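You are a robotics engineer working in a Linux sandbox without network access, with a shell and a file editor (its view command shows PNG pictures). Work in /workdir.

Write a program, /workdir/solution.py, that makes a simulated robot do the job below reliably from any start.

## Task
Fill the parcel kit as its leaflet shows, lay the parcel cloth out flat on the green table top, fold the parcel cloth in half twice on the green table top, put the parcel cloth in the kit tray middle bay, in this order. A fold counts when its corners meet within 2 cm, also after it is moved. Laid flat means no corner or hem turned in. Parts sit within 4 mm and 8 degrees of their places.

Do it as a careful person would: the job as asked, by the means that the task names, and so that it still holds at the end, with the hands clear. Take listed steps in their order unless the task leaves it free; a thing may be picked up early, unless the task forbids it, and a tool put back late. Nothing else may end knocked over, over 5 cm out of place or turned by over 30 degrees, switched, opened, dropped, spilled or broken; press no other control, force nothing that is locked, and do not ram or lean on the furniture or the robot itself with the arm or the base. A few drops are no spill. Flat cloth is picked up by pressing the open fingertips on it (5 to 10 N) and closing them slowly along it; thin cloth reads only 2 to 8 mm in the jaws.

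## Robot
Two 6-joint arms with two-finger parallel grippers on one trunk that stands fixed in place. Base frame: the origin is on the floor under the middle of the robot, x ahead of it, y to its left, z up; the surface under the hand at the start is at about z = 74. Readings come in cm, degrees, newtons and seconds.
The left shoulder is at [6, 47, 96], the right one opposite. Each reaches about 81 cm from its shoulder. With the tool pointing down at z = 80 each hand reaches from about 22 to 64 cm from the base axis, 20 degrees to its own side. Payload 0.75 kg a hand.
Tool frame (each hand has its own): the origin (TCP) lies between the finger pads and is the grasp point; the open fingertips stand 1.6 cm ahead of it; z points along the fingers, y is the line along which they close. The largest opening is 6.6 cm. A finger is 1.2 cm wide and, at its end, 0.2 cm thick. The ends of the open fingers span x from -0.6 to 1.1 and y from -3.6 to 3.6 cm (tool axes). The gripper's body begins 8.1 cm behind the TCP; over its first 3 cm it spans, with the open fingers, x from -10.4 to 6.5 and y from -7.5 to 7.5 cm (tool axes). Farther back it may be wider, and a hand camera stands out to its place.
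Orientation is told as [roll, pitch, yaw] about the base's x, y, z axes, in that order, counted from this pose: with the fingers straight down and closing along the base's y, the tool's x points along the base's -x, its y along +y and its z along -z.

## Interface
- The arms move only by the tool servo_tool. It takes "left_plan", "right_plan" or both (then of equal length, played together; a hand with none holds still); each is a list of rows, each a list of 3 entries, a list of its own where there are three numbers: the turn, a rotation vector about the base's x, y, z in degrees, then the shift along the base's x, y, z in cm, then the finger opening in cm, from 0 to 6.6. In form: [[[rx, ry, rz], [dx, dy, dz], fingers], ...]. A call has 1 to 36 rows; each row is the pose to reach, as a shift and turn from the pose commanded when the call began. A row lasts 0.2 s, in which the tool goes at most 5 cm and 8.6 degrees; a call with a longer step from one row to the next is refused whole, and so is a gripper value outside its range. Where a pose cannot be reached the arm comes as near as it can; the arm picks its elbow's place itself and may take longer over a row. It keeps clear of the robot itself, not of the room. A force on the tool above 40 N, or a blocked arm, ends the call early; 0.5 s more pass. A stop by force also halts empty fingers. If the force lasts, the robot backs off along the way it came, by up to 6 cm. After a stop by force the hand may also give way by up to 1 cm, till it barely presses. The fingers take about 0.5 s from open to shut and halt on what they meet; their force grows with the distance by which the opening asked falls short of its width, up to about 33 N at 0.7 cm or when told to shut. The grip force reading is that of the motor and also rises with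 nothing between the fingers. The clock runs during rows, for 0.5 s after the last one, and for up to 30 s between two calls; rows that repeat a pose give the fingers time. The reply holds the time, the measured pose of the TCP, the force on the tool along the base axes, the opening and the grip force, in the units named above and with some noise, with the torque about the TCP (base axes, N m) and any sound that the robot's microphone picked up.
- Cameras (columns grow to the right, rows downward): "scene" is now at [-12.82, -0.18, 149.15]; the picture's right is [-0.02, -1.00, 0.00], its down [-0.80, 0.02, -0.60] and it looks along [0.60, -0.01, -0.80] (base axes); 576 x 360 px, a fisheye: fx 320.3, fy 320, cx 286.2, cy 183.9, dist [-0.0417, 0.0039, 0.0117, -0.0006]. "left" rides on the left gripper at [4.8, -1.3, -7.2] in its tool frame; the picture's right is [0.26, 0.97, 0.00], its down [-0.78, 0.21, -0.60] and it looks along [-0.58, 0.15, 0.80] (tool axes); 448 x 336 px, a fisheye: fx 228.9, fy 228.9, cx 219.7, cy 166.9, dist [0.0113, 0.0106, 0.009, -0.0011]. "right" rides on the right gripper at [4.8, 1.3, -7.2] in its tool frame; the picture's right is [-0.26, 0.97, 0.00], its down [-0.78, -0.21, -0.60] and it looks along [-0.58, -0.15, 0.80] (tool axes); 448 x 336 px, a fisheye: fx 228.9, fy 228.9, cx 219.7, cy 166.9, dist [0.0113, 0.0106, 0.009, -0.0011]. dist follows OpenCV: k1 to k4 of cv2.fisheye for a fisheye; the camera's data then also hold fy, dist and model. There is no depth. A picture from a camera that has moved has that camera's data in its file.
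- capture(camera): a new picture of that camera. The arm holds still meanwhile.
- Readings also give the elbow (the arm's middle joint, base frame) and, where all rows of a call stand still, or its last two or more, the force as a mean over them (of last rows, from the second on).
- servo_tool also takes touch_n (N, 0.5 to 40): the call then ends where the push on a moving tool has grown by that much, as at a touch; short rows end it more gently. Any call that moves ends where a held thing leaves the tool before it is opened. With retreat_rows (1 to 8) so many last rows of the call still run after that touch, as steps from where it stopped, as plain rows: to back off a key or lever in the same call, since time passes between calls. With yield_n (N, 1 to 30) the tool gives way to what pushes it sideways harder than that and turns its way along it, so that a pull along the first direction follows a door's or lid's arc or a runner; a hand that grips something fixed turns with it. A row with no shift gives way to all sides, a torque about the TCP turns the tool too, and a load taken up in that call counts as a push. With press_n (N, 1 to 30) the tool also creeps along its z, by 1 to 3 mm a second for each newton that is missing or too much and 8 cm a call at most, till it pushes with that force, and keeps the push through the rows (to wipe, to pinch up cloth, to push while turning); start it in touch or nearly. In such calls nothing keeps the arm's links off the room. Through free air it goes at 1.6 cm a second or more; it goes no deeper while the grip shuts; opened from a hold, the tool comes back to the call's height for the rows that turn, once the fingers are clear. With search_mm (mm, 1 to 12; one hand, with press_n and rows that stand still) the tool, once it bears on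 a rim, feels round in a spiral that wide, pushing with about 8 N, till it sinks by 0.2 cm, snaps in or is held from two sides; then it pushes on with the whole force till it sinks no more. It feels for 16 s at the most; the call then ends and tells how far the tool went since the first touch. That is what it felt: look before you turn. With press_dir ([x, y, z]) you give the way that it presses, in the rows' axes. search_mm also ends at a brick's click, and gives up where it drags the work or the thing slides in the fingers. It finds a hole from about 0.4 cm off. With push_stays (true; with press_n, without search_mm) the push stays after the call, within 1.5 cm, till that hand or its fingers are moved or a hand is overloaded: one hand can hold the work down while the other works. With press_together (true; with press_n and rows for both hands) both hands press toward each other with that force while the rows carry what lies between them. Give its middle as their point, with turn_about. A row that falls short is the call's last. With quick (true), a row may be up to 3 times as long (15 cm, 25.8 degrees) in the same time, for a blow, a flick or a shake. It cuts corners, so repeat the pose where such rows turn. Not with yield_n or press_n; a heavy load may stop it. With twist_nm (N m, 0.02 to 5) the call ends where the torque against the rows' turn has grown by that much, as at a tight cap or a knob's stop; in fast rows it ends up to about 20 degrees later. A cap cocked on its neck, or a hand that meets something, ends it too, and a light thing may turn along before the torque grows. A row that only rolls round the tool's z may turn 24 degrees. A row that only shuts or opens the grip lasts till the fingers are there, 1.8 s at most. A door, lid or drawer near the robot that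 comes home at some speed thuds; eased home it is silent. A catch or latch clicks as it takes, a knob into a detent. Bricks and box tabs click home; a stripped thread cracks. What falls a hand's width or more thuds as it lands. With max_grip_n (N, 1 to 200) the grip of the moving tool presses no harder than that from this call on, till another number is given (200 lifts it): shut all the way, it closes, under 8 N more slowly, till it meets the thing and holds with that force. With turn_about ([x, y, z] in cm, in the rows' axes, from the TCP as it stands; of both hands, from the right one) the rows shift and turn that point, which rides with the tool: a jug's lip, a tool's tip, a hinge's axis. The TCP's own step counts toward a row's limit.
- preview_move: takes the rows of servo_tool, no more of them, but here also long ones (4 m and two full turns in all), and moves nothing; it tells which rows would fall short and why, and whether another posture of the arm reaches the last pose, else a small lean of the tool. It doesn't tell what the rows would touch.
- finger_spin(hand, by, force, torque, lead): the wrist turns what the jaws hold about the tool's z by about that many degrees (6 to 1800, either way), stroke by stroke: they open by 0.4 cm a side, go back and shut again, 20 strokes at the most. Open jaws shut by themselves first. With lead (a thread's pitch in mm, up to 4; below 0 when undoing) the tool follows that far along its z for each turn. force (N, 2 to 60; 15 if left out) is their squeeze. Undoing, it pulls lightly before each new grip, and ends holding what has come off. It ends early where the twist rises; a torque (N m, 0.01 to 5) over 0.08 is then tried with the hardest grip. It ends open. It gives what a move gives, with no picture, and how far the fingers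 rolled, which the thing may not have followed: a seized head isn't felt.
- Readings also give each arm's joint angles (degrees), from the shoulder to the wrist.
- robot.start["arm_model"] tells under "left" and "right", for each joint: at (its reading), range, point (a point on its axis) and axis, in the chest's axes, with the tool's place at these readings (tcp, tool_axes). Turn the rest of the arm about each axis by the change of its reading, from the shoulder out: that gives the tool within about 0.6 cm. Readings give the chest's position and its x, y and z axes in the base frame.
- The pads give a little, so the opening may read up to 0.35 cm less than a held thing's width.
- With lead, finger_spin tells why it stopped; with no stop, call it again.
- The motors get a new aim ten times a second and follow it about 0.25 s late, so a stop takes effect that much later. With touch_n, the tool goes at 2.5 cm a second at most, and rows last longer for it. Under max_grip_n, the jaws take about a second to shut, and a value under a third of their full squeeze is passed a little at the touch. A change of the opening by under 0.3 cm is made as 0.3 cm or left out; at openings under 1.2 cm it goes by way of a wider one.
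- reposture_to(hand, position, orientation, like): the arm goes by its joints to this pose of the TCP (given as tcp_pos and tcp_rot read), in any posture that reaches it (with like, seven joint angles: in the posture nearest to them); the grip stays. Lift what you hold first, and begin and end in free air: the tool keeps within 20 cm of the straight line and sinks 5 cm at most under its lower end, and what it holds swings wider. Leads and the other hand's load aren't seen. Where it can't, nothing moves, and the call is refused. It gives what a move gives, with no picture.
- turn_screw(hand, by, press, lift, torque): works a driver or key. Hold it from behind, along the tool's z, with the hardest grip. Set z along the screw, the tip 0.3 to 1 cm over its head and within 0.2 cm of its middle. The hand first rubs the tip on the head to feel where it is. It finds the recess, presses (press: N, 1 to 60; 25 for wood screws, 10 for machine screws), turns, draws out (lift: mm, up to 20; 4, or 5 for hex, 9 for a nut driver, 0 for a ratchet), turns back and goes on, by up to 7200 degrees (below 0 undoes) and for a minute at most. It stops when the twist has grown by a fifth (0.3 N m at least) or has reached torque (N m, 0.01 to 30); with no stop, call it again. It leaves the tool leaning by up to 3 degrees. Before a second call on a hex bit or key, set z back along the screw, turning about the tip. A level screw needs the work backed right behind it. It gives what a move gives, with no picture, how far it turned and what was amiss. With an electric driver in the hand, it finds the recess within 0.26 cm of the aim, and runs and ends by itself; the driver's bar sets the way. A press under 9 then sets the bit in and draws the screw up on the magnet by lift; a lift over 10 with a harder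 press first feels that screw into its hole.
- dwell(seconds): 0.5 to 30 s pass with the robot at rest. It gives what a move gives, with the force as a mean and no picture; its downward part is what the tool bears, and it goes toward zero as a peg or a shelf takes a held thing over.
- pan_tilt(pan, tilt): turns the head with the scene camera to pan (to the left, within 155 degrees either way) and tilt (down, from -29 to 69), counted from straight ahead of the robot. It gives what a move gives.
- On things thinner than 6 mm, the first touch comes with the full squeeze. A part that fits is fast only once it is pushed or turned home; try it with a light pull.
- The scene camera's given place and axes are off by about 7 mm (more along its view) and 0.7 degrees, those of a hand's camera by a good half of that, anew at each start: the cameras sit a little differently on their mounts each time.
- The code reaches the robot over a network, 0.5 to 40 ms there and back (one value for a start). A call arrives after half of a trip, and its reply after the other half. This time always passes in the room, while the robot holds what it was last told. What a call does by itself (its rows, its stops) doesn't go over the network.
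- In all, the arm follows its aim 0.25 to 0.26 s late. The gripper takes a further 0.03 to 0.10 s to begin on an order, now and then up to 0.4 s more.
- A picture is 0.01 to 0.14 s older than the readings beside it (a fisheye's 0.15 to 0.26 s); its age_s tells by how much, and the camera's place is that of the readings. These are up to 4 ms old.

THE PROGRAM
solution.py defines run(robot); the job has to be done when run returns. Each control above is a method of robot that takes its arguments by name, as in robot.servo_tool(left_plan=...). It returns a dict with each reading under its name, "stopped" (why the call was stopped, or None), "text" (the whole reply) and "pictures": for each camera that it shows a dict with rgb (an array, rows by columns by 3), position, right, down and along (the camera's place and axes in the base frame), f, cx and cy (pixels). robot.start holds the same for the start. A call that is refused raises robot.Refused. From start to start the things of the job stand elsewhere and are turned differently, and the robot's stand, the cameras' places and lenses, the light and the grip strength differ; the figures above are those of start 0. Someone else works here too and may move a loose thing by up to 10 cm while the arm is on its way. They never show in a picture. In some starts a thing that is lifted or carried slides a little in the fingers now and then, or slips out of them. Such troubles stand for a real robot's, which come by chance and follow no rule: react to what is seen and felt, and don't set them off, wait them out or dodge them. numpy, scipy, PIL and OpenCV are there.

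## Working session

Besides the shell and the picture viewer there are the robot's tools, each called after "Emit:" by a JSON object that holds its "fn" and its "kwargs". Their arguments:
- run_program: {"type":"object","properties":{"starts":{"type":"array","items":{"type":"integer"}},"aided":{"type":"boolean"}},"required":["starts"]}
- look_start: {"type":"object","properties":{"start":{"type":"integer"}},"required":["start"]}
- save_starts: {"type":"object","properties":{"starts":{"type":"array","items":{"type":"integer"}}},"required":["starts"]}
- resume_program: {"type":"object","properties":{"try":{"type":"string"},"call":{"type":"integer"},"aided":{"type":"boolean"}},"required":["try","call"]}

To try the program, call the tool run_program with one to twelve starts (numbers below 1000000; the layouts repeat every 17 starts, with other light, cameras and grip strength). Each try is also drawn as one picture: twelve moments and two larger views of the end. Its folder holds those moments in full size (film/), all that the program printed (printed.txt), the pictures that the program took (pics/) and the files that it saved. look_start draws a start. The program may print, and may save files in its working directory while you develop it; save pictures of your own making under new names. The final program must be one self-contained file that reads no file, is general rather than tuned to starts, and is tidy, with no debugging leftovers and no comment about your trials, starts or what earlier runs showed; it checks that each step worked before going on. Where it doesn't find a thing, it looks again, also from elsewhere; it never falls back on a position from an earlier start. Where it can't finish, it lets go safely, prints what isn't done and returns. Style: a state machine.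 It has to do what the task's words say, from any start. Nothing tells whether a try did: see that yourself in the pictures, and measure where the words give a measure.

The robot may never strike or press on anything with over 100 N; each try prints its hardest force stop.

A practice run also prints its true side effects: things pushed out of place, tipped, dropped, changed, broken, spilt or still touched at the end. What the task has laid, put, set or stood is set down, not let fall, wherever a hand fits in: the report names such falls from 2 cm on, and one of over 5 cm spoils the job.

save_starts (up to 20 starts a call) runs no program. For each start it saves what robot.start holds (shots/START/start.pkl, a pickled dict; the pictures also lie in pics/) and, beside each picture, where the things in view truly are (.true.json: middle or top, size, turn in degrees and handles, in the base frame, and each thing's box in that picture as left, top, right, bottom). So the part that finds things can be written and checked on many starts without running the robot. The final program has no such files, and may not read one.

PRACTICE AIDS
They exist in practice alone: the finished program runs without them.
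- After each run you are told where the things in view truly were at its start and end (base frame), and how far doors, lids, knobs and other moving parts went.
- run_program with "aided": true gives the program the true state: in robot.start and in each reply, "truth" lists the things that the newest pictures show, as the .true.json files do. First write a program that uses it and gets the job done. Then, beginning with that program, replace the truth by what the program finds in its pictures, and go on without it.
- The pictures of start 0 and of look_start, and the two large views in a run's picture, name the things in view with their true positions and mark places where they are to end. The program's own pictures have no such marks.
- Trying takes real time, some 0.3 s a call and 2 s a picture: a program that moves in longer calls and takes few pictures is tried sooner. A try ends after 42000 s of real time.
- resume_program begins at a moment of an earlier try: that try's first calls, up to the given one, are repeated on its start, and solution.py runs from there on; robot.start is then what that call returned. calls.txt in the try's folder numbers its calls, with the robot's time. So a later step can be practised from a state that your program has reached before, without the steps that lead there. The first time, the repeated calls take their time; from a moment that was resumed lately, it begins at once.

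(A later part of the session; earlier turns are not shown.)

```bash
cd /workdir && grep -v "TEXT" runs/030_start139/log.txt | cut -c1-260 | head -50; cat src/c_calib.py; grep -n "def calibrate" -A60 src/e_find.py
```

```text
[0 0] XP VARIANT {'share': 0.4, 'rise': 1.0}
[0 0] STATE wake CHECKPOINT 0 35.02 -41.43 0.00
[3 9] did wake min 0.32
[3 9] STATE calibrate CHECKPOINT 3 23.92 -57.80 8.80
[4 9] slab kit tray 147 0.53 P(31.29 -45.51 76.09|x -90.1|z -0.011 -0.017 1.000)
[4 9] slab black foam block 184 0.76 P(39.03 29.76 77.95|x 7.1|z -0.003 -0.003 1.000)
[4 9] slab pink foam block 174 0.79 P(33.28 16.97 78.37|x 2.3|z 0.001 -0.002 1.000)
[4 9] slab kit tray 147 0.53 P(31.27 -45.50 76.11|x -90.1|z -0.010 -0.017 1.000)
[4 9] slab black foam block 182 0.75 P(39.05 29.78 77.90|x 7.2|z -0.001 -0.002 1.000)
[4 9] slab pink foam block 176 0.80 P(33.26 16.97 78.40|x 2.3|z 0.002 -0.003 1.000)
[6 14] slab black foam block 167 0.78 P(38.02 30.31 77.82|x 7.6|z 0.015 -0.026 1.000)
[6 14] slab pink foam block 96 0.79 P(32.78 17.65 78.35|x 2.6|z 0.011 -0.011 1.000)
[7 14] slab kit tray 131 0.53 P(31.39 -45.16 76.92|x -88.6|z -0.018 0.086 0.996)
[9 18] slab black foam block 178 0.77 P(38.58 30.60 77.97|x 7.2|z -0.024 -0.016 1.000)
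[9 18] slab pink foam block 158 0.84 P(33.16 17.87 77.91|x 2.2|z -0.023 0.010 1.000)
[10 18] slab kit tray 106 0.46 P(31.23 -45.23 77.45|x -90.4|z 0.017 -0.093 0.995)
[12 21] slab black foam block 176 0.81 P(37.89 29.85 78.08|x 7.5|z 0.013 0.001 1.000)
[12 21] slab pink foam block 97 0.80 P(32.58 17.17 78.27|x 1.6|z 0.029 0.010 1.000)
[13 21] slab kit tray 131 0.49 P(32.10 -46.32 78.13|x -91.2|z -0.074 0.027 0.997)
[15 27] slab black foam block 108 0.68 P(38.54 30.07 77.89|x 7.0|z -0.014 -0.033 0.999)
[15 27] slab pink foam block 177 0.84 P(33.00 17.38 77.94|x 2.2|z -0.011 0.002 1.000)
[16 27] slab kit tray 132 0.65 P(31.74 -46.42 77.25|x -89.7|z 0.011 -0.009 1.000)
[18 31] slab black foam block 169 0.79 P(38.69 29.90 77.89|x 7.5|z -0.007 -0.015 1.000)
[18 31] slab pink foam block 106 0.76 P(33.31 17.11 77.94|x 2.7|z -0.005 0.011 1.000)
[19 31] slab kit tray 150 0.58 P(30.12 -45.61 76.88|x -90.5|z 0.031 -0.036 0.999)
[21 35] slab pink foam block 163 0.88 P(33.22 17.03 78.00|x 2.2|z 0.001 -0.005 1.000)
[22 35] slab kit tray 103 0.46 P(31.24 -46.52 77.58|x -88.3|z 0.096 -0.044 0.994)
[22 35] slab pink foam block 171 0.79 P(33.06 16.27 77.37|x 0.9|z 0.013 -0.010 1.000)
[24 39] slab black foam block 152 0.77 P(38.66 29.72 77.88|x 7.0|z 0.006 0.003 1.000)
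[24 39] slab pink foam block 185 0.86 P(33.26 17.05 77.99|x 1.9|z 0.011 0.001 1.000)
[25 39] slab kit tray 135 0.57 P(30.60 -45.51 77.55|x -90.4|z -0.005 0.003 1.000)
[28 51] slab black foam block 164 0.80 P(39.21 29.27 76.90|x 7.3|z 0.003 0.030 1.000)
[28 51] slab pink foam block 173 0.84 P(33.74 16.53 77.25|x 2.2|z -0.003 0.015 1.000)
[29 54] learn: outlier right [ 0.22 -0.93  1.76 -0.33 -0.91  0.55]
[30 54] slab black foam block 176 0.79 P(38.94 29.81 77.79|x 7.0|z -0.005 0.010 1.000)
[30 54] slab pink foam block 188 0.85 P(33.51 17.01 77.98|x 2.2|z -0.003 0.003 1.000)
[34 70] slab kit tray 189 0.57 P(30.79 -44.87 76.42|x -90.3|z -0.004 -0.031 1.000)
[36 73] slab kit tray 181 0.64 P(30.77 -45.22 76.44|x -90.0|z -0.012 -0.023 1.000)
[36 73] calibration [[ 0.16 -0.09 -0.12  0.63 -0.48  0.13 -0.54  0.61  0.48 -0.22  0.27  0.09]
 [-0.63 -0.45  0.63  1.14  0.69  1.12 -0.22  0.02  0.07 -0.37 -0.09  0.52]] [-0.15  0.47 -0.26 -0.73 -0.2  -0.43] [ 3.5  1.5  2.2  3.4  2.4 21.1  4.4  2.8  2.5  3.6  4.7  5.5 16.1  2.5  2.1 15.2  2.4  4.6  2.3  1.5  5.1  2.5  2.4  3.   1.  13.6 13.1]
[36 73] marks P(30.81 -45.37 77.00|x -90.4|z 0.000 0.000 1.000) P(38.78 29.80 78.00|x 7.2|z 0.000 0.000 1.000) P(33.37 17.10 78.00|x 2.2|z 0.000 0.000 1.000)
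[36 73] RETRY the right camera's sightings do not agree
[36 73] STATE recover CHECKPOINT 36 21.71 -58.32 73.40
[38 83] did recover min 3.79
[38 83] STATE calibrate CHECKPOINT 38 23.74 -58.31 83.30
[39 83] slab kit tray 142 0.51 P(30.91 -45.45 76.90|x -90.1|z -0.008 -0.008 1.000)
[39 83] slab black foam block 183 0.76 P(38.97 29.89 77.71|x 7.0|z -0.002 -0.000 1.000)
[39 83] slab pink foam block 174 0.79 P(33.12 17.03 78.40|x 2.2|z 0.001 -0.002 1.000)
[39 83] slab kit tray 142 0.51 P(30.91 -45.45 76.90|x -90.1|z -0.008 -0.008 1.000)
[39 83] slab black foam block 181 0.75 P(38.95 29.87 77.76|x 7.0|z -0.002 -0.002 1.000)
# ---------------------------------------------------------------- calibration

class Calibration:
    """Joint offsets and camera mounts, fitted to sightings of the tray and the blocks."""

    def __init__(self, arms, scene):
        self.arms = arms
        self.mounts = [arm.mount for arm in arms]
        self.given_scene = self.scene = scene
        self.spread = np.r_[np.tile([1.5, 2, 2, 3.5, 3, 4] + [0.4] * 6, 2), [0.7] * 6]
        self.errors = np.zeros(30)
        self.forget()

    def forget(self):
        self.marks, self.sightings, self.misfit = {}, [], np.zeros(0)

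    def frame(self, view):
        return view.arm.fk(view.q + view.arm.offsets) @ view.arm.mount if view.arm else self.scene

    def add(self, view, shape, fit):
        floor = np.diag([0.08] * 3 + [0.03] * 3) ** 2
        doubt = inv(fit.information / 0.6 ** 2 + 1e-3 * np.eye(6)) + floor
        self.marks.setdefault(shape, pose([*pos(fit.T)[:2], shape.top], turn(2, heading(fit.T[:, 0]))))
        self.sightings.append((view, view.frame, shape, fit.T, np.linalg.cholesky(inv(doubt)).T))

    def adopt(self, x):
        self.errors = x[:30]
        for arm, mount, e in zip(self.arms, self.mounts, x[:24].reshape(2, 12)):
            arm.offsets, arm.mount = e[:6], mount @ pose(e[9:], rot(e[6:9]))
        self.scene = self.given_scene @ pose(x[27:30], rot(x[24:27]))
        for shape, (mx, my, yaw) in zip(list(self.marks), x[30:].reshape(-1, 3)):
            self.marks[shape] = pose([mx, my, shape.top], turn(2, yaw))

    def solve(self):
        views, frames, shapes, seen, weights = zip(*self.sightings)
        frames, seen, weights = np.array(frames), np.array(seen), np.array(weights)

        def misses(x):
            self.adopt(x)
            cameras = {view: self.frame(view) for view in set(views)}
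            T = frames @ inv(np.array([cameras[v] for v in views])) @ np.array([self.marks[s] for s in shapes])
            E = T[:, :3, :3] @ seen[:, :3, :3].swapaxes(1, 2)
            spin = np.degrees(E[:, (2, 0, 1), (1, 2, 0)] - E[:, (1, 2, 0), (2, 0, 1)]) / 2
            return np.einsum("nij,nj->ni", weights, np.hstack([spin, pos(T) - pos(seen)]))

        def residuals(x):
            r = misses(x)
            square = (r ** 2).sum(1, keepdims=True) + 1e-9
            return np.r_[(r * np.sqrt(scale * np.log1p(square / scale) / square)).ravel(), x[:30] / self.spread]

        x = np.r_[self.errors, np.ravel([[*pos(T)[:2], heading(T[:, 0])] for T in self.marks.values()])]
        for scale in (2000, 12):
            x = least_squares(residuals, x, max_nfev=12).x
        self.misfit = norm(misses(x))
        for view in set(views):
            view.frame = self.frame(view)


112:    def calibrate(self):
113-        """Looks at the tray and the blocks from many sides, and fits the arms' errors to what is seen."""
114-        rig, calibration = self.rig, self.rig.calibration
115-        marks = (self.tray, self.black, self.pink)
116-        if any(thing.T is None for thing in marks):
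117-            raise Retry("a foam block is not in sight")
118-        calibration.forget()
119-        views = [self.scene]
120-
121-        def note(view):
122-            for thing in marks:
123-                if not view.arm or (view.sees(apply(thing.T, thing.shape.lines[:, :3])).mean() > 0.4
124-                                    and norm(pos(thing.T) - view.eye) < 70):
125-                    fit = self.find_slab(thing, view, 4, (4, 4, 4, 1.5, 1.5, 1.5), (10, 7, 4, 3, 2)) if view.arm \
126-                        else self.find_slab(thing, view, 2)
127-                    if fit:
128-                        calibration.add(view, thing.shape, fit)
129-
130-        def sight(goals):
131-            goals = {arm: goal for arm, goal in goals.items() if goal is not None}
132-            rig.go_all(goals)
133-            for arm in goals:
134-                views.append(rig.picture(arm))
135-                note(views[-1])
136-            calibration.solve()
137-            for thing in marks:
138-                thing.T = calibration.marks.get(thing.shape, thing.T)
139-
140-        note(self.scene)
141-        for k, (yaw, pitch, roll, distance) in enumerate(self.SIGHTS):
142-            goals = {}
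143-            for arm in rig.arms:
144-                near = sorted(marks, key=lambda t: norm(pos(t.T) - arm.shoulder))
145-                target = pos(near[k % 2 if near[0] is not self.tray else 0].T)
146-                facing = heading(target - arm.shoulder) + arm.sign * yaw
147-                goals[arm] = rig.viewpoint(arm, target, distance, facing + np.array([0, -15, 15]),
148-                                           (pitch, pitch - 12, pitch + 12), (arm.sign * roll,))
149-            sight(goals)
150-        for arm, thing in ((rig.right, min(marks[1:], key=lambda t: t.T[1, 3])), (rig.left, self.tray)):
151-            rig.park(rig.other(arm))
152-            for side in (-20, 20):
153-                facing = heading(pos(thing.T) - arm.shoulder) + side
154-                poses = (rig.viewpoint(arm, pos(thing.T), distance, facing + np.array([0, -10, 10]), (pitch,))
155-                         for distance in range(28, 65, 4) for pitch in (-20, -32, -44))
156-                sight({arm: next((T for T in poses if T is not None), None)})
157-        log('calibration', calibration.errors[:24].reshape(2, 12), calibration.errors[24:], calibration.misfit.round(1))  # DBG
158-        log('marks', *[t.T for t in marks])  # DBG
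159-        for arm in rig.arms:
160-            misfits = [m for m, s in zip(calibration.misfit, calibration.sightings) if s[0].arm is arm]
161-            if len(misfits) < 6 or np.percentile(misfits, 80) > 8:
162-                raise Retry(f"the {arm.name} camera's sightings do not agree")
163-        calibration.forget()
164-        self.find_top(views)
165-        return views
166-
167-    # ------------------------------------------------------------ the small parts
168-
169-    def free(self, spots, gap, ignore=()):
170-        points = on_table(spots, 1.0)
171-        free = ((spots > self.low) & (spots < self.high)).all(1)
172-        for thing in self.loose([self.black, self.pink] + self.parts) + [self.leaflet]:
```

```bash
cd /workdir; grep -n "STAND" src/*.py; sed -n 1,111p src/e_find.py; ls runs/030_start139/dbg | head
```

```text
src/b_vision.py:22:STAND = (np.array([-30.0, -59.0, 0.0]), np.array([17.9, 59.0, 83.7]))
src/b_vision.py:111:        drop = np.clip((STAND[1][2] - self.eye[2]) / np.minimum(rays[..., 2], -1e-6), 0, 1)
src/b_vision.py:112:        behind_stand = (drop < 1) & (self.eye[0] + drop * rays[..., 0] < STAND[1][0])
src/d_rig.py:179:        gaps = box_distance(centres - np.mean(STAND, 0), (STAND[1] - STAND[0]) / 2)
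src/f_kit.py:213:        cornered = [t for t in wanted if not t.standing and t.middle[0] < STAND[1, 0] + 3.3]
# ---------------------------------------------------------------- finding things

class Finder:
    """Keeps the places of the things up to date."""

    SIGHTS = ((0, 20, 0, 32), (-85, 10, 0, 27), (-45, 35, 22, 30), (0, -12, 0, 26),
              (45, 35, -22, 30), (90, 10, 0, 27), (140, 5, 0, 28))
    LOOKOUTS = ((26, 0), (26, 22), (26, -22), (48, -14), (48, 10), (28, 45), (60, -10), (45, 40), (55, -40), (30, -60))

    def __init__(self, rig):
        self.rig = rig
        self.tray, self.black, self.pink, self.leaflet = map(Thing, (TRAY, BLACK, PINK, LEAFLET))
        self.parts = [Thing(shape) for shape in (REEL, REEL, BOTTLE, BOTTLE, CANDLE, CANDLE, WAX, WAX, SEAL)]
        self.cloth = Thing(None)
        rig.things = [self.tray, self.black, self.pink, self.leaflet, self.cloth] + self.parts
        self.scene = self.hint = None
        self.traces = []
        self.front = 22.0
        self.low, self.high = np.array([18.5, -80.0]), np.array([75.0, 66.0])

    def loose(self, things):
        return [t for t in things if not t.placed and all(t is not arm.load for arm in self.rig.arms)]

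    def lose(self, thing):
        self.traces, thing.T = [thing.middle[:2]] + self.traces[:1], None

    def overview(self):
        """Looks over the table with the head's camera and notes what has been moved."""
        self.scene = self.rig.picture()
        score, T = LEAFLET.search([self.scene])
        if self.leaflet.T is None or (score > 0.27 and norm(pos(T) - pos(self.leaflet.T)) > 1.5):
            self.leaflet.T = T
        self.find_heap()
        for thing in self.loose([self.tray, self.black, self.pink]):
            self.follow(thing, self.scene)
            if self.tray.T is None:
                raise Retry("the kit tray is not in sight")
        return self.scene

    def follow(self, slab, scene):
        fit = self.find_slab(slab, scene, 12)
        if fit and (slab.T is None or norm((pos(fit.T) - pos(slab.T))[:2]) > 1.5):
            self.lay(slab, fit.T)

    def find_heap(self):
        chart = Chart((18, -55), (74, 42), 0.5)
        values, seen = chart.draw(self.scene, self.scene.share("cloth", "white", "tinted"), TABLE + 1)
        local = apply(inv(self.leaflet.T), on_table(chart.xy))
        seen &= (local[..., 0] < -1) | (local[..., 1] < -LEAFLET.WIDTH / 2 - 1.5)
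        mask = largest(cv2.morphologyEx(np.uint8(seen & (values > 0.4)), cv2.MORPH_OPEN, np.ones((5, 5))), 5)
        if mask.sum() * chart.step ** 2 > 120:
            self.cloth.shape, self.cloth.T = Heap(chart, mask), np.eye(4)

    def find_top(self, views):
        """Notes how far the green top reaches."""
        chart = Chart((17.9, -85), (80, 75), 0.33)
        drawn = [chart.draw(view, view.share("table"), TABLE) for view in views]
        green, seen = sum(values * seen for values, seen in drawn), sum(seen for _, seen in drawn)
        rows, columns = (np.flatnonzero(green.sum(axis) > 0.25 * seen.sum(axis) + 10) for axis in (1, 0))
        if len(rows) and len(columns):
            first, last = chart.place([(rows[0], columns[0]), (rows[-1], columns[-1])])
            self.front = first[0]
            self.low, self.high = np.maximum(self.low, first - 1.5), np.minimum(self.high, last + 1.5)
        log('front', self.front, self.low, self.high)  # DBG

    # ------------------------------------------------------------ the tray and the blocks

    def lay(self, thing, T):
        """Notes the level place of the tray or a block; what sits in it goes along."""
        top = thing.shape.top + 0.4 * (thing is not self.tray and TRAY.beside(self.tray.T, pos(T)) < 0)
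        before, thing.T = thing.T, pose([*pos(T)[:2], top], turn(2, heading(T[:, 0])))
        if thing is self.tray and before is not None:
            for other in self.rig.things:
                if other.placed:
                    other.T = thing.T @ inv(before) @ other.T

    def find_slab(self, thing, view, radius, slack=(0.7, 0.7, 3, 1.5, 1.5, 0.7), reaches=(5, 3, 2, 2), least=None):
        """The best fit near the last known place, or anywhere if there is none."""
        shape, T = thing.shape, thing.T
        if T is None:
            starts = shape.search([view], self.low, self.high, shape.top, np.arange(-90, 90, 4))
        else:
            turns = np.arange(-3, 4) * min(1.0 * radius, 6) + heading(T[:, 0])
            starts = [T] + shape.search([view], pos(T) - radius, pos(T) + radius, T[2, 3], turns, 2)
        fit = max((Fit([view], shape, start, slack, reaches) for start in starts), key=lambda f: f.count)
        log('slab', shape.name, fit.count, fit.quality, fit.T)  # DBG
        least = least or (0.5 if view.arm else 0.25 if shape is TRAY or T is None else 0.6)
        return fit if fit.quality > least and fit.count > 100 * min(least, 0.5) else None

    def find_block(self, block, view, radius=12):
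        """Finds a block again, lying level or resting askew on something; tells whether it did."""
        shape, T = block.shape, block.T
        fits = [self.find_slab(block, view, 1, (0.3, 0.3, 2, 0.5, 0.5, 0.1), least=0.3)]
        if not fits[0] or fits[0].quality < 0.5:
            fits.append(self.find_slab(block, view, radius, (0.3, 0.3, 2, 1.5, 1.5, 0.1), least=0.3))
        fit = max(filter(None, fits), key=lambda f: f.quality, default=None)
        if not fit or fit.quality < 0.62:
            turns = np.arange(-30, 31, 5) + heading(T[:, 0])
            starts = [start @ pose(R=turn(1, tilt)) for z in shape.top + np.array([0.3, 1.6, 3.0])
                      for start in shape.search([view], pos(T) - radius, pos(T) + radius, z, turns, 1) for tilt in (-7, 0, 7)]
            askew = max((Fit([view], shape, start, (3, 3, 3, 1.5, 1.5, 0.8), (8, 5, 3, 2)) for start in starts),
                        key=lambda f: f.count)
            log('askew', askew.count, askew.quality, askew.T)  # DBG
            if askew.count > 35 and askew.quality > (fit.quality + 0.15 if fit else 0.38):
                fit = askew
        if fit:
            self.lay(block, fit.T)
            if fit.T[2, 2] < np.cos(np.radians(2.5)) or fit.T[2, 3] > block.T[2, 3] + 0.7:
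                block.T = fit.T
        return bool(fit)

0004_scene.jpg
0039_scene.jpg
0073_scene.jpg
0107_scene.jpg
0141_scene.jpg
0175_scene.jpg
0209_scene.jpg
```

```bash
cd /workdir && grep -n "^class \|^def \|    def " src/b_vision.py; for d in runs/030_start1*; do echo -n "$d "; grep -m1 "slab kit tray" $d/log.txt; done; cat dev/t23.py; ls shots | wc -l
```

```text
25:class View:
28:    def __init__(self, picture, frame, reference=None):
44:    def logs(self):
48:    def share(self, *materials):
66:    def covered(self):
73:    def eye(self):
76:    def pixel(self, points):
85:    def hide(self, points, grow=0):
95:    def hide_fingers(self, T, opening):
101:    def hide_balls(self, centres, radii):
105:    def sees(self, points):
117:def sample(image, pixels, how=cv2.INTER_LINEAR):
125:class Chart:
128:    def __init__(self, low, high, step):
133:    def draw(self, view, image, z):
138:    def place(self, cells):
141:    def cell(self, xy):
147:def box_distance(points, half):
152:def line_edge(a, b, outward, step=0.45):
159:def box_edges(x, half_x, half_y, sense=1, trim=0.15):
166:def ring(count):
170:class Slab:
173:    def evidence(self, view, chart, z):
177:    def search(self, views, low, high, z, yaws, count=3):
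198:    def edges(self, T, eye):
201:    def distance(self, points):
204:    def beside(self, T, spots):
209:class Block(Slab):
217:    def __init__(self, name, materials, holes):
228:    def squashed(self, width):
234:    def pattern(self, xy):
241:    def evidence(self, view, chart, z):
249:    def respond(self, view, T, profile, width):
265:class Tray(Slab):
274:    def __init__(self):
278:    def distance(self, points):
282:    def pieces(self):
286:    def pattern(self, xy):
290:    def respond(self, view, T, profile, width):
299:class Leaflet:
304:    def distance(self, points):
308:    def pieces(self):
313:    def outline(self, grow):
318:    def search(self, views):
320:        def best(spots, yaws, grow):
336:class Heap:
340:    def __init__(self, chart, mask):
344:    def distance(self, points):
350:class Part:
359:    def __init__(self, name, pieces, grip, sides=24, reversible=False, akin=(), label=()):
370:    def distance(self, points):
374:    def likeness(self, view):
377:    def edges(self, T, eye):
383:        def flat(points):
418:    def respond(self, view, T, profile, width):
427:    def score(self, view, feet, axes):
459:    def lying(self, xy, yaw):
463:    def rate(self, views, poses):
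467:    def search(self, views, spots, lying, count=4):
494:class Fit:
500:    def __init__(self, views, shape, T, slack, reaches=(5, 3, 2), frame=None, trust=4.0):
523:    def measure(self, view, shape, reach):
538:        def profile(shift, image=None):
runs/030_start136 [4 8] slab kit tray 186 0.52 P(34.95 -32.31 76.42|x -0.2|z 0.004 -0.020 1.000)
runs/030_start137 [4 9] slab kit tray 169 0.47 P(38.12 -43.47 76.62|x -0.3|z 0.013 -0.012 1.000)
runs/030_start138 [4 8] slab kit tray 90 0.25 P(34.83 -37.83 76.68|x 0.4|z 0.011 0.002 1.000)
runs/030_start139 [4 9] slab kit tray 147 0.53 P(31.29 -45.51 76.09|x -90.1|z -0.011 -0.017 1.000)
runs/030_start141 [4 9] slab kit tray 199 0.56 P(35.12 -47.68 75.41|x 0.2|z 0.011 -0.009 1.000)
runs/030_start145 [4 9] slab kit tray 177 0.50 P(39.11 -43.29 76.71|x 0.4|z 0.011 -0.006 1.000)
runs/030_start146 [4 8] slab kit tray 217 0.61 P(35.05 -38.37 77.99|x 0.2|z -0.003 0.008 1.000)
runs/030_start147 [4 9] slab kit tray 154 0.43 P(34.58 -42.91 76.86|x -0.3|z 0.005 -0.008 1.000)
runs/030_start148 [4 9] slab kit tray 173 0.49 P(39.09 -43.60 75.95|x 0.1|z 0.013 -0.007 1.000)
runs/030_start151 [4 9] slab kit tray 121 0.42 P(33.14 -47.98 76.47|x 0.0|z 0.000 -0.008 1.000)
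runs/030_start162 [4 9] slab kit tray 179 0.50 P(40.05 -42.69 76.92|x 0.3|z 0.001 -0.009 1.000)
runs/030_start165 [4 8] slab kit tray 208 0.58 P(38.80 -41.94 76.11|x -0.4|z 0.005 -0.017 1.000)
# the kit states on the kinematic stand-in (perception stubbed)
import sys,time; sys.path.insert(0,'/workdir/dev')
import fake,dbg,lib; from lib import *
G=vars(lib); dbg.ECHO[0]=False; dbg.QUIET[0]=True; L=[]
lib.log=lambda *a: L.append(a)
for s in eval(sys.argv[1]):
    job=fake.make(G,s,False); kit=job.kit; lib.holds=lambda a,sh: True
    real_sight,real_shows,real_spot=kit.sight_host,kit.shows,kit.spot
    def guard(f,keep):
        def g(*a):
            saved=[(t,None if t.T is None else t.T.copy()) for t in job.rig.things]
            try: f(*a)
            except Retry as e: pass
            for t,T in saved: t.T=T
            return True
        return g
    kit.sight_host=guard(real_sight,0); kit.shows=guard(real_shows,0); kit.spot=guard(real_spot,0); job.finder.refresh=lambda v:None
    def insp(arm,**kw):
        arm.load.T=arm.tcp@arm.held; v=job.rig.picture(arm); v.hide(apply(arm.load.T,arm.load.shape.skin),5); return v
    kit.inspect=insp
    st='take'; out=[]
    while job.progress<5 and len(out)<20:
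        t0=time.process_time()
        try: n=job.STATES[st](job)
        except Retry as e: n='recover'; out.append('RETRY '+str(e)+dbg.fmt(L[-3:])); break
        out.append('%s %.0f'%(st,time.process_time()-t0)); st=n
    print(s,out,[dbg.fmt(a[1:]) for a in L if a[0] in ('vantage',)],'t',job.rig.robot.t); L.clear()
29
```

View /workdir/runs/030_start139/dbg/0004_scene.jpg

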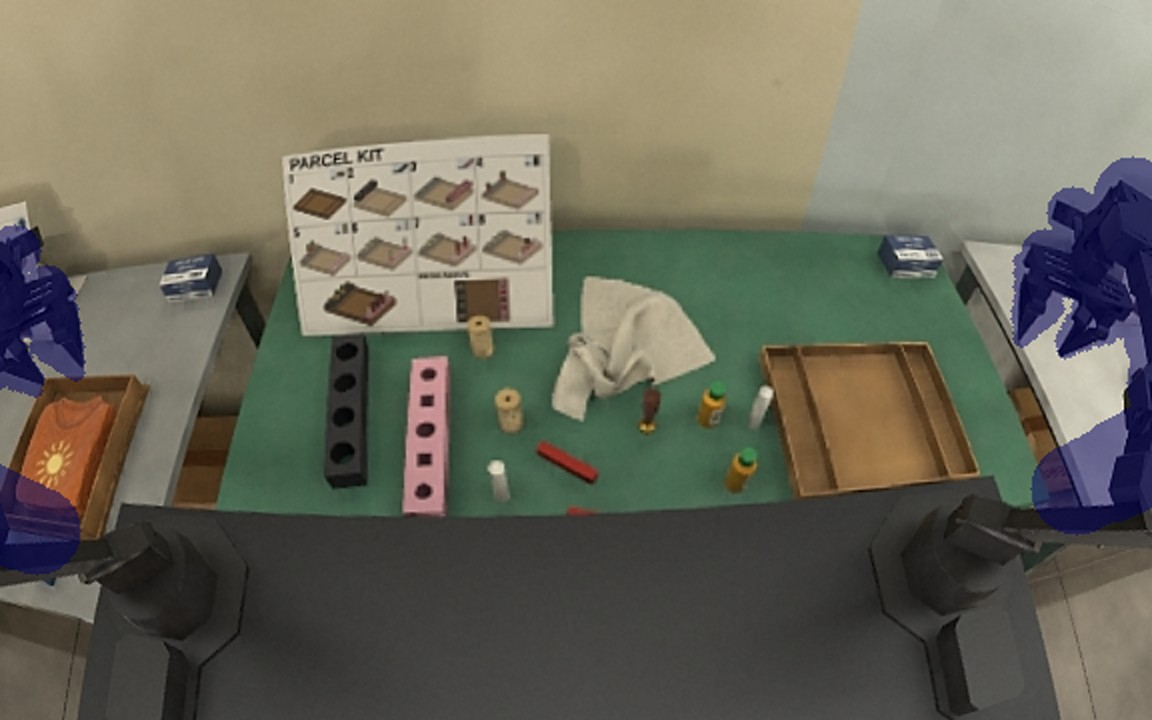

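```bash
cd /workdir && sed -n 1,72p src/b_vision.py; sed -n 168,298p src/b_vision.py; sed -n 494,571p src/b_vision.py; cat dev/ck.py; cat dev/fake.py
```

```text
# ---------------------------------------------------------------- pictures

# Each material runs from a lit to a shaded end in (log R/G, log G/B, log G), all taken
# relative to the table top in the same picture; the last number is its spread in colour.
MATERIALS = {
    "table": ((0.00, 0.00, 0.15), (0.04, -0.01, -0.9), 0.050),
    "black": ((0.37, -0.21, -0.5), (0.35, -0.17, -1.9), 0.055),
    "robot": ((0.36, -0.13, -0.6), (0.33, -0.05, -2.2), 0.055),
    "pink": ((0.63, -0.26, 0.35), (0.72, -0.27, -0.6), 0.045),
    "cavity": ((0.75, -0.28, -0.6), (0.95, -0.28, -1.5), 0.060),
    "wood": ((0.61, 0.17, 0.25), (0.72, 0.30, -0.9), 0.045),
    "thread": ((0.50, 0.12, 0.45), (0.50, 0.15, -0.5), 0.045),
    "amber": ((0.62, 0.50, 0.25), (0.70, 1.15, -0.4), 0.085),
    "cap": ((-0.20, 0.16, 0.25), (-0.42, 0.30, -0.5), 0.070),
    "white": ((0.35, -0.14, 0.90), (0.35, -0.12, -0.2), 0.030),
    "tinted": ((0.34, -0.05, 0.45), (0.28, 0.08, -0.35), 0.032),
    "cloth": ((0.41, -0.10, 0.70), (0.42, -0.05, -0.6), 0.030),
    "wax": ((0.85, -0.20, 0.05), (1.50, -0.03, -0.9), 0.085),
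    "dark wax": ((1.08, -0.09, -1.1), (1.70, 0.05, -2.0), 0.110),
    "handle": ((0.62, -0.05, -0.5), (0.78, 0.12, -1.4), 0.075),
}
STAND = (np.array([-30.0, -59.0, 0.0]), np.array([17.9, 59.0, 83.7]))


class View:
    """A picture, the pose of its camera, and which pixels the robot itself hides."""

    def __init__(self, picture, frame, reference=None):
        self.lens = tuple(picture[k] for k in ("f", "fy", "cx", "cy", "dist"))
        self.frame = frame
        self.rgb = np.asarray(picture["rgb"], np.uint8)
        self.hidden = np.zeros(self.rgb.shape[:2], np.uint8)
        self.arm = self.q = None
        self.floor = 0.0
        logs = self.logs().reshape(-1, 3)[::5]
        green = logs[(logs[:, 0] < -0.14) & (logs[:, 1] > 0.05) & (logs[:, 2] > 3.8)]
        if len(green) < 0.02 * len(logs) and reference is not None:
            self.reference = reference
        else:
            green = green[norm(green[:, :2] - np.median(green[:, :2], 0)) < 0.08]
            self.reference = np.median(green, 0)
        self.maps = None

    def logs(self):
        L = np.log(cv2.GaussianBlur(self.rgb.astype(np.float32), (0, 0), 0.7) + 4)
        return np.dstack([L[..., 0] - L[..., 1], L[..., 1] - L[..., 2], L[..., 1]])

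    def share(self, *materials):
        """For each pixel, the chance that it shows one of these materials."""
        if self.maps is None:
            colour = self.logs() - self.reference.astype(np.float32)
            noise = 0.015 * np.exp(-np.minimum(colour[..., 2], 0))
            odds = {}
            for name, (lit, shaded, spread) in MATERIALS.items():
                scale = np.float32([1 / spread, 1 / spread, 1 / 0.16])
                way = np.float32(np.subtract(shaded, lit)) * scale
                miss = (colour - np.float32(lit)) * scale
                miss -= np.clip(miss @ way / (way @ way), 0, 1)[..., None] * way
                widen = 1 + (noise / spread) ** 2
                square = (miss[..., 0] ** 2 + miss[..., 1] ** 2) / widen + miss[..., 2] ** 2
                odds[name] = (1 + square / 6) ** -4.5
            total = sum(odds.values()) + 0.004
            self.maps = {name: np.uint8(255 * value / total) for name, value in odds.items()}
        return sum(self.maps[name].astype(np.float32) for name in materials) / 255

    def covered(self):
        """For each pixel, how surely it shows something other than the green top; glare bleaches colours."""
        logs = self.logs()
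        glare = np.clip((logs[..., 2] - 5.25) / 0.2, 0, 1)
        return np.clip((logs[..., 0] - np.float32(self.reference[0]) + 0.13 * glare - 0.15) / 0.2, 0, 1)

    @property


class Slab:
    """A thing known by its level top, in which its origin lies; x is its long axis."""

    def evidence(self, view, chart, z):
        values, seen = chart.draw(view, view.share(*self.materials), z)
        return np.float32((2 * values - 1) * seen)

    def search(self, views, low, high, z, yaws, count=3):
        """The likeliest level poses whose origin lies between low and high."""
        step = 0.35
        margin = round((norm(self.half[:2]) + 1.5) / step) * step
        chart = Chart(np.array(low[:2]) - margin, np.array(high[:2]) + margin + step, step)
        evidence = sum(self.evidence(view, chart, z) for view in views) / len(views)
        cells = Chart((-margin, -margin), (margin + step / 2,) * 2, step).xy
        found = []
        for yaw in yaws:
            pattern = np.float32(self.pattern(cells @ turn(2, yaw)[:2, :2]))
            scores = cv2.matchTemplate(evidence, pattern, cv2.TM_CCORR) / np.abs(pattern).sum()
            for _ in range(count):
                _, score, _, (j, i) = cv2.minMaxLoc(scores)
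                found.append((score, chart.place((i, j)) + margin, yaw))
                cv2.circle(scores, (j, i), 8, -1, -1)
        best = []
        for score, xy, yaw in sorted(found, key=lambda entry: -entry[0]):
            if all(norm(xy - b[1]) > 2.5 or abs(wrap(yaw - b[2], 180)) > 12 for b in best):
                best.append((score, xy, yaw))
        return [pose([*xy, z], turn(2, yaw)) for _, xy, yaw in best[:count]]

    def edges(self, T, eye):
        return apply(T, self.lines[:, :3]), self.lines[:, 3:6] @ T[:3, :3].T, self.lines[:, 6:] @ T[:3, :3].T

    def distance(self, points):
        return box_distance(points + self.half[2] * Z, self.half)

    def beside(self, T, spots):
        """How far these spots lie outside its outline."""
        return box_distance(apply(inv(T), on_table(spots))[..., :2], self.half[:2])


class Block(Slab):
    """A foam block; holes are (x, half width, whether square)."""

    half = np.array([12.4, 2.6, 2.0])
    top = TABLE + 4
    width, squeeze, give = 5.2, 7, 2.2
    skin = mesh(np.linspace(-12.4, 12.4, 13), (-2.6, 2.6), (-4.0, 0.0))

    def __init__(self, name, materials, holes):
        self.name, self.materials, self.holes = name, materials, holes
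        lines = box_edges(0, *self.half[:2])
        for x, size, square in holes:
            if square:
                lines += box_edges(x, size, size, -1, 0.0)
            else:
                radial = ring(int(15 * size))
                lines.append(np.hstack([x * X + size * radial, np.cross(Z, radial), -radial]))
        self.lines = np.vstack(lines)

    def squashed(self, width):
        """The block as it looks between fingers that read this width."""
        block, share = copy.copy(self), min(1.0, (width + 0.12) / self.width)
        block.lines, block.skin = self.lines * np.tile((1, share, 1), 3), self.skin * (1, share, 1)
        return block

    def pattern(self, xy):
        beyond = (np.abs(xy) - self.half[:2]).max(-1)
        weights = np.where(beyond < 0, 1.0, np.where(beyond < 1.2, -1.0, 0.0))
        for x, size, _ in self.holes:
            weights[norm(xy - (x, 0)) < size] = -1.0
        return weights

    def evidence(self, view, chart, z):
        if "black" not in self.materials:
            return super().evidence(view, chart, z)
        brightness = view.logs()[..., 2] - view.reference[2]
        top = view.share(*self.materials) * np.clip((brightness + 1.25) / 0.3, 0.3, 1)
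        values, seen = chart.draw(view, np.float32(top), z)
        return np.float32((2 * values - 1) * seen)

    def respond(self, view, T, profile, width):
        """How much each place along each profile looks like the rim of the top face."""
        inner = apply(T, self.lines[:, :3] - 0.35 * self.lines[:, 6:])
        seen = view.sees(inner)
        own = sample(view.share(*self.materials), view.pixel(inner))
        colours = np.log(sample(view.rgb, view.pixel(inner)) + 8.0)
        if (seen & (own > 0.3)).sum() < 10:
            return np.zeros(profile(0).shape[:2])
        top = np.median(colours[seen & (own > 0.3)], 0)
        miss = np.log((profile(-3) + profile(-4) + profile(-5)) / 3 + 8) - top
        shade = miss.mean(-1)
        alike = np.exp(-0.5 * ((shade / 0.27) ** 2 + (norm(miss - shade[..., None]) / 0.09) ** 2))
        step = norm(profile(-1) + profile(-3) - profile(1) - profile(3)) / 2 / np.exp(top).mean()
        return alike * np.sqrt(step / 0.09) * 0.8


class Tray(Slab):
    name = "kit tray"
    materials = ("wood",)
    half = np.array([12.9, 15.6, 1.5])
    top = TABLE + 3
    SIDE_BAY = 12.57
    MIDDLE_BAY = (12.5, 9.45)
    FLOOR = -2.6

    def __init__(self):
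        self.lines = np.vstack(box_edges(0, 12.75, 15.45, 1, 0.6)
                               + [line_edge((-12, s * 9.7), (12, s * 9.7), (0, s)) for s in (1, -1)])

    def distance(self, points):
        bay = box_distance(points - (50 + self.FLOOR) * Z, (*self.MIDDLE_BAY, 50))
        return np.maximum(super().distance(points), -bay)

    def pieces(self):
        """The corners of convex pieces that cover it when it is filled."""
        return [mesh((-12.9, 12.9), (-15.6, 15.6), (-3, 0)), mesh((-11, 11), (-14.3, 14.3), (0, 6.6))]

    def pattern(self, xy):
        beyond = (np.abs(xy) - self.half[:2]).max(-1)
        return np.where(beyond < -2, 0.1, np.where(beyond < 0, 1.0, np.where(beyond < 1.5, -1.0, 0.0)))

    def respond(self, view, T, profile, width):
        """How much each place along each profile looks like the bright top of a thin wall."""
        gap = np.clip(np.round(0.55 * width), 3, 9).astype(int)
        middle = (profile(-1) + profile(0) + profile(1)) / 3
        a, b = (middle[..., :2].sum(-1) - profile(s * gap)[..., :2].sum(-1) for s in (1, -1))
        woody = (middle[..., 0] > 1.08 * middle[..., 1]) & (middle[..., 1] > 1.12 * middle[..., 2])
        return woody * np.sqrt(np.maximum(0.8 * np.minimum(a, b) + 0.1 * (a + b), 0) / 12)


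class Fit:
    """A shape's pose, refined on its edges in some views.

    slack is the doubt about the first pose: degrees about, then cm along, the axes of frame.
    """

    def __init__(self, views, shape, T, slack, reaches=(5, 3, 2), frame=None, trust=4.0):
        frame = pose(pos(T)) if frame is None else frame
        basis = np.kron(np.eye(2), frame[:3, :3])
        basis[3:, :3] = np.radians(np.cross(frame[:3, :3].T, pos(T) - pos(frame))).T
        basis *= slack
        x = np.zeros(6)
        self.T = T
        for reach in reaches:
            found = [self.measure(view, shape, reach) for view in views]
            rows, misses, strong = (np.concatenate(column) for column in zip(*found))
            J, misses = rows[strong] @ basis, misses[strong]
            step = np.zeros(6)
            for scale in np.geomspace(reach, max(0.35, reach / 6), 5):
                weights = trust / (1 + ((misses - J @ step) / scale) ** 2) / max(1, scale) ** 2
                step = np.linalg.solve(J.T * weights @ J + np.eye(6), J.T @ (weights * misses) - x)
            x += step
            twist = basis @ x
            self.T = pose(pos(T) + twist[3:], rot(twist[:3]) @ T[:3, :3])
        good = np.abs(misses - J @ step) < 0.9
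        self.count = int(good.sum())
        self.quality = self.count / (len(strong) + 10)
        self.information = rows[strong][good].T @ rows[strong][good]

    def measure(self, view, shape, reach):
        """For each edge point in view: its motion across the edge for a twist, its miss, and if it was found."""
        points, along, outward = shape.edges(self.T, view.eye)
        u = view.pixel(points)
        slopes = np.stack([(view.pixel(points + 0.01 * axis) - u) / 0.01 for axis in (X, Y, Z)], -1)
        tangent = unit(np.einsum("nij,nj->ni", slopes, along))
        normal = tangent[:, ::-1] * (1, -1)
        width = np.einsum("ni,nij,nj->n", normal, slopes, outward)
        normal *= np.sign(width)[:, None]
        steps = np.arange(-2 * reach - 10, 2 * reach + 11)
        zoom = np.maximum(1, view.lens[0] / norm(points - view.eye) / 15)
        normal, tangent = normal * zoom[:, None], tangent * zoom[:, None]
        grid = u[:, None] + 0.5 * steps[:, None] * normal[:, None]
        columns, lines, cache = np.arange(10, len(steps) - 10), np.arange(len(u))[:, None], {}

        def profile(shift, image=None):
            """Values along each normal, moved outward by shift half pixels."""
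            key = image is None
            if key not in cache:
                source = view.rgb.astype(np.float32) if key else image
                cache[key] = sum(sample(source, grid + s * tangent[:, None]) for s in (-1, 0, 1)) / 3
            return cache[key][lines, columns + np.reshape(shift, (-1, 1))]

        response = shape.respond(view, self.T, profile, np.abs(width) / zoom)
        best = np.clip((response * np.exp(-0.1 * (steps[columns] / reach) ** 2)).argmax(1), 1, len(columns) - 2)
        a, b, c = (response[lines[:, 0], best + k] for k in (-1, 0, 1))
        misses = 0.5 * (steps[columns][best] + np.clip(0.5 * (a - c) / np.minimum(a - 2 * b + c, -1e-6), -1, 1))
        across = np.einsum("ni,nij->nj", normal, slopes) / zoom[:, None] ** 2
        rows = np.hstack([np.radians(np.cross(points - pos(self.T), across)), across])
        seen = view.sees(points)
        return rows[seen], misses[seen], ((b > 1) & (b >= a) & (b >= c))[seen]


TRAY = Tray()
BLACK = Block("black foam block", ("black", "robot"),
              [(-9.0, 1.82, False), (-3.0, 1.72, False), (3.0, 1.72, False), (9.0, 1.82, False)])
PINK = Block("pink foam block", ("pink",),
             [(-9.3, 1.12, False), (-4.65, 0.92, True), (0, 1.32, False), (4.65, 0.92, True), (9.3, 1.12, False)])
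REEL = Part("thread reel", [(("thread",), [(0, 1.68), (6.2, 1.68)])], 5.5, reversible=True, akin=("wood",))
BOTTLE = Part("gum bottle", [(("amber",), [(0, 1.6), (5.4, 1.6), (6.3, 1.05)]),
                             (("cap",), [(6.3, 1.05), (7.9, 1.05)])], 5.2, akin=("white", "tinted"), label=("cloth",))
CANDLE = Part("candle", [(("white", "tinted"), [(0, 1.0), (8.0, 1.0)])], 6.7, akin=("cloth",))
WAX = Part("wax stick", [(("wax", "dark wax"), [(0, 0.8), (9.0, 0.8)])], 7.5, sides=4, reversible=True,
           akin=("handle",))
SEAL = Part("parcel seal", [(("amber",), [(0, 1.22), (0.45, 1.22), (1.0, 0.55)]), (("amber",), [(1.0, 0.5), (1.7, 0.5)]),
                            (("handle",), [(1.7, 0.6), (5.0, 1.25), (7.6, 1.15), (8.4, 0.45)])], 6.6)
LEAFLET = Leaflet()


# load a checkpoint offline: job=load('009_start15',36)
import sys,pickle,json,glob,time; sys.path.insert(0,'/workdir/dev')
import dbg; dbg.QUIET[0]=True
import lib; from lib import *
from PIL import Image
from cam import mont
class R:
    class Refused(Exception): pass
def load(run,n):
    fs=sorted(glob.glob(f'/workdir/runs/{run}/keep/ck*.pkl')); f=[f for f in fs if int(f[-8:-4])<=n][-1]
    return dbg.restore(f,R(),vars(lib))[0]
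def shot(job,run,name):
    """the program's picture pics/NAME as a view"""
    p=json.load(open(f'/workdir/runs/{run}/pics/{name}.json')); p['rgb']=np.array(Image.open(f'/workdir/runs/{run}/pics/{name}.png').convert('RGB')); return p
def view_at(run,n,width=6.6,job=None):
    d=f'/workdir/runs/{run}'; caps=[int(l.split()[0]) for l in open(d+'/calls.txt') if ' capture' in l]
    pics=[f.split('/')[-1][:-4] for f in sorted(glob.glob(d+'/pics/*.png')) if '/000_' not in f]
    job=job or load(run,n-1); name=pics[caps.index(n)]; p=shot(job,run,name)
    if 'scene' in name: return job,View(p,job.rig.calibration.scene if job.rig.calibration else camera_pose(p),job.rig.reference)
    a=getattr(job.rig,name[4:]); m0=job.rig.calibration.mounts[job.rig.arms.index(a)]
    st=pickle.load(open(f'/workdir/shots/{int(run.split("start")[1])}/start.pkl','rb')); a0=Arm(a.name,st)
    off=pos(camera_pose(st['pictures'][a.name]))-pos(a0.fk(a0.q)@m0)
    a.q=a.ik(shifted(camera_pose(p),-off)@inv(m0))[0]
    v=View(p,a.tcp@a.mount,job.rig.reference); v.arm=a; v.hide_fingers(a.tcp,width); return job,v
# kinematic stand-in for the robot, to catch coding errors
import sys,pickle,json; sys.path.insert(0,'/workdir/dev')
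import dbg; dbg.ECHO[0]=True
import numpy as np
def make(G,s,filled=True):
    import t11
    for k in ('Rig','Finder','Kit','View','LEAFLET','Heap','Chart'): setattr(t11,k,G[k])
    rig,f,kit=t11.build(s); start=rig.robot.start
    truth=json.load(open(f'/workdir/shots/{s}/pics/000_scene.true.json'))['things']
    from scipy.spatial.transform import Rotation as Ro
    class Fake:
        class Refused(Exception): pass
        def __init__(s): s.start=start; s.T={a.name:a.park.copy() for a in rig.arms}; s.w={a.name:6.6 for a in rig.arms}; s.t=0
        def reply(s,**k):
            r=dict(time=s.t,stopped=None,text='',truth=truth,**k)
            for n,T in s.T.items():
                r[n+'_tcp_pos']=T[:3,3].tolist(); r[n+'_tcp_rot']=Ro.from_matrix(T[:3,:3]@G['DOWN']).as_euler('xyz',True).tolist(); r[n+'_gripper_width']=max(s.w[n],.45); r[n+'_contact_force']=[0,0,0]
            return r
        def servo_tool(s,left_plan=None,right_plan=None,**o):
            for n,p in (('left',left_plan),('right',right_plan)):
                if p:
                    assert len(p)<=36
                    a=np.array([[0]*6]+[r[0]+r[1] for r in p]); d=np.diff(a,axis=0); assert G['norm'](d[:,3:]).max()<5.01 and G['norm'](d[:,:3]).max()<8.7
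                    s.T[n]=G['pose'](s.T[n][:3,3]+p[-1][1],G['rot'](p[-1][0])@s.T[n][:3,:3]); s.w[n]=p[-1][2]
            s.t+=.5+.2*len(left_plan or right_plan); return s.reply()
        def capture(s,camera):
            p=dict(start['pictures'][camera])
            if getattr(s,'poly',None) is not None:
                import cv2
                h,w=p['rgb'].shape[:2]; a=getattr(rig,camera,None); F=a.tcp@a.mount if a else G['camera_pose'](p)
                uv=np.stack(np.meshgrid(np.arange(w),np.arange(h)),-1).reshape(-1,1,2).astype(np.float64)
                d=cv2.fisheye.undistortPoints(uv,np.array([[p['f'],0,p['cx']],[0,p['fy'],p['cy']],[0,0,1]]),np.array(p['dist'],float))[:,0]
                d=np.c_[d,np.ones(len(d))]@F[:3,:3].T; P=F[:3,3]+d*((74.15-F[2,3])/np.minimum(d[:,2],-1e-3))[:,None]
                m=np.zeros((2000,2000),np.uint8); cv2.fillPoly(m,[np.int32((np.array(s.poly)[:,:2]+(0,100))*10)],1)
                c=np.clip(np.int32((P[:,:2]+(0,100))*10),0,1999); ins=m[c[:,1],c[:,0]].reshape(h,w,1)
                p['rgb']=np.uint8(np.where(ins,(215,205,180),(85,125,95)))
                if a:
                    v=G['View'](p,F); [v.hide(G['apply'](a.tcp,x)) for x in G['finger_points'](a.width,(1.6,-5,-7))]; p['rgb'][v.hidden>0]=(40,40,36)
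            return s.reply(pictures={camera:p})
        def pan_tilt(s,**k): return s.reply()
        def dwell(s,**k): return s.reply()
    rig.robot=Fake()
    for a in rig.arms: a.command=a.park.copy(); a.trail[:]=0; a.learn=lambda m:None
    job=G['Job'].__new__(G['Job']); job.__init__(rig.robot); job.rig,job.finder,job.kit=rig,f,kit; job.cloth=G['Cloth'](rig,f); f.front=max(17.9,f.tray.T[0,3]-17); f.overview=lambda: None; f.follow=lambda *a: None; rig.robot.truth=truth
    for a in rig.arms+[None]: rig.picture(a)
    while kit.slot and filled:
        sl=kit.slot; t=next(t for t in rig.things if t.shape is not None and getattr(t.shape,'name','')==sl.shape.name and not t.placed); t.T,t.placed,sl.thing=sl.T,True,t
    return job
if __name__=='__main__':
    G={'__name__':'x'}; exec(compile(open('/workdir/solution.py').read(),'/workdir/solution.py','exec'),G)
    for s in eval(sys.argv[1]):
        job=make(G,s); print('==',s,job.STATES[sys.argv[2] if len(sys.argv)>2 else 'finish'](job))
```

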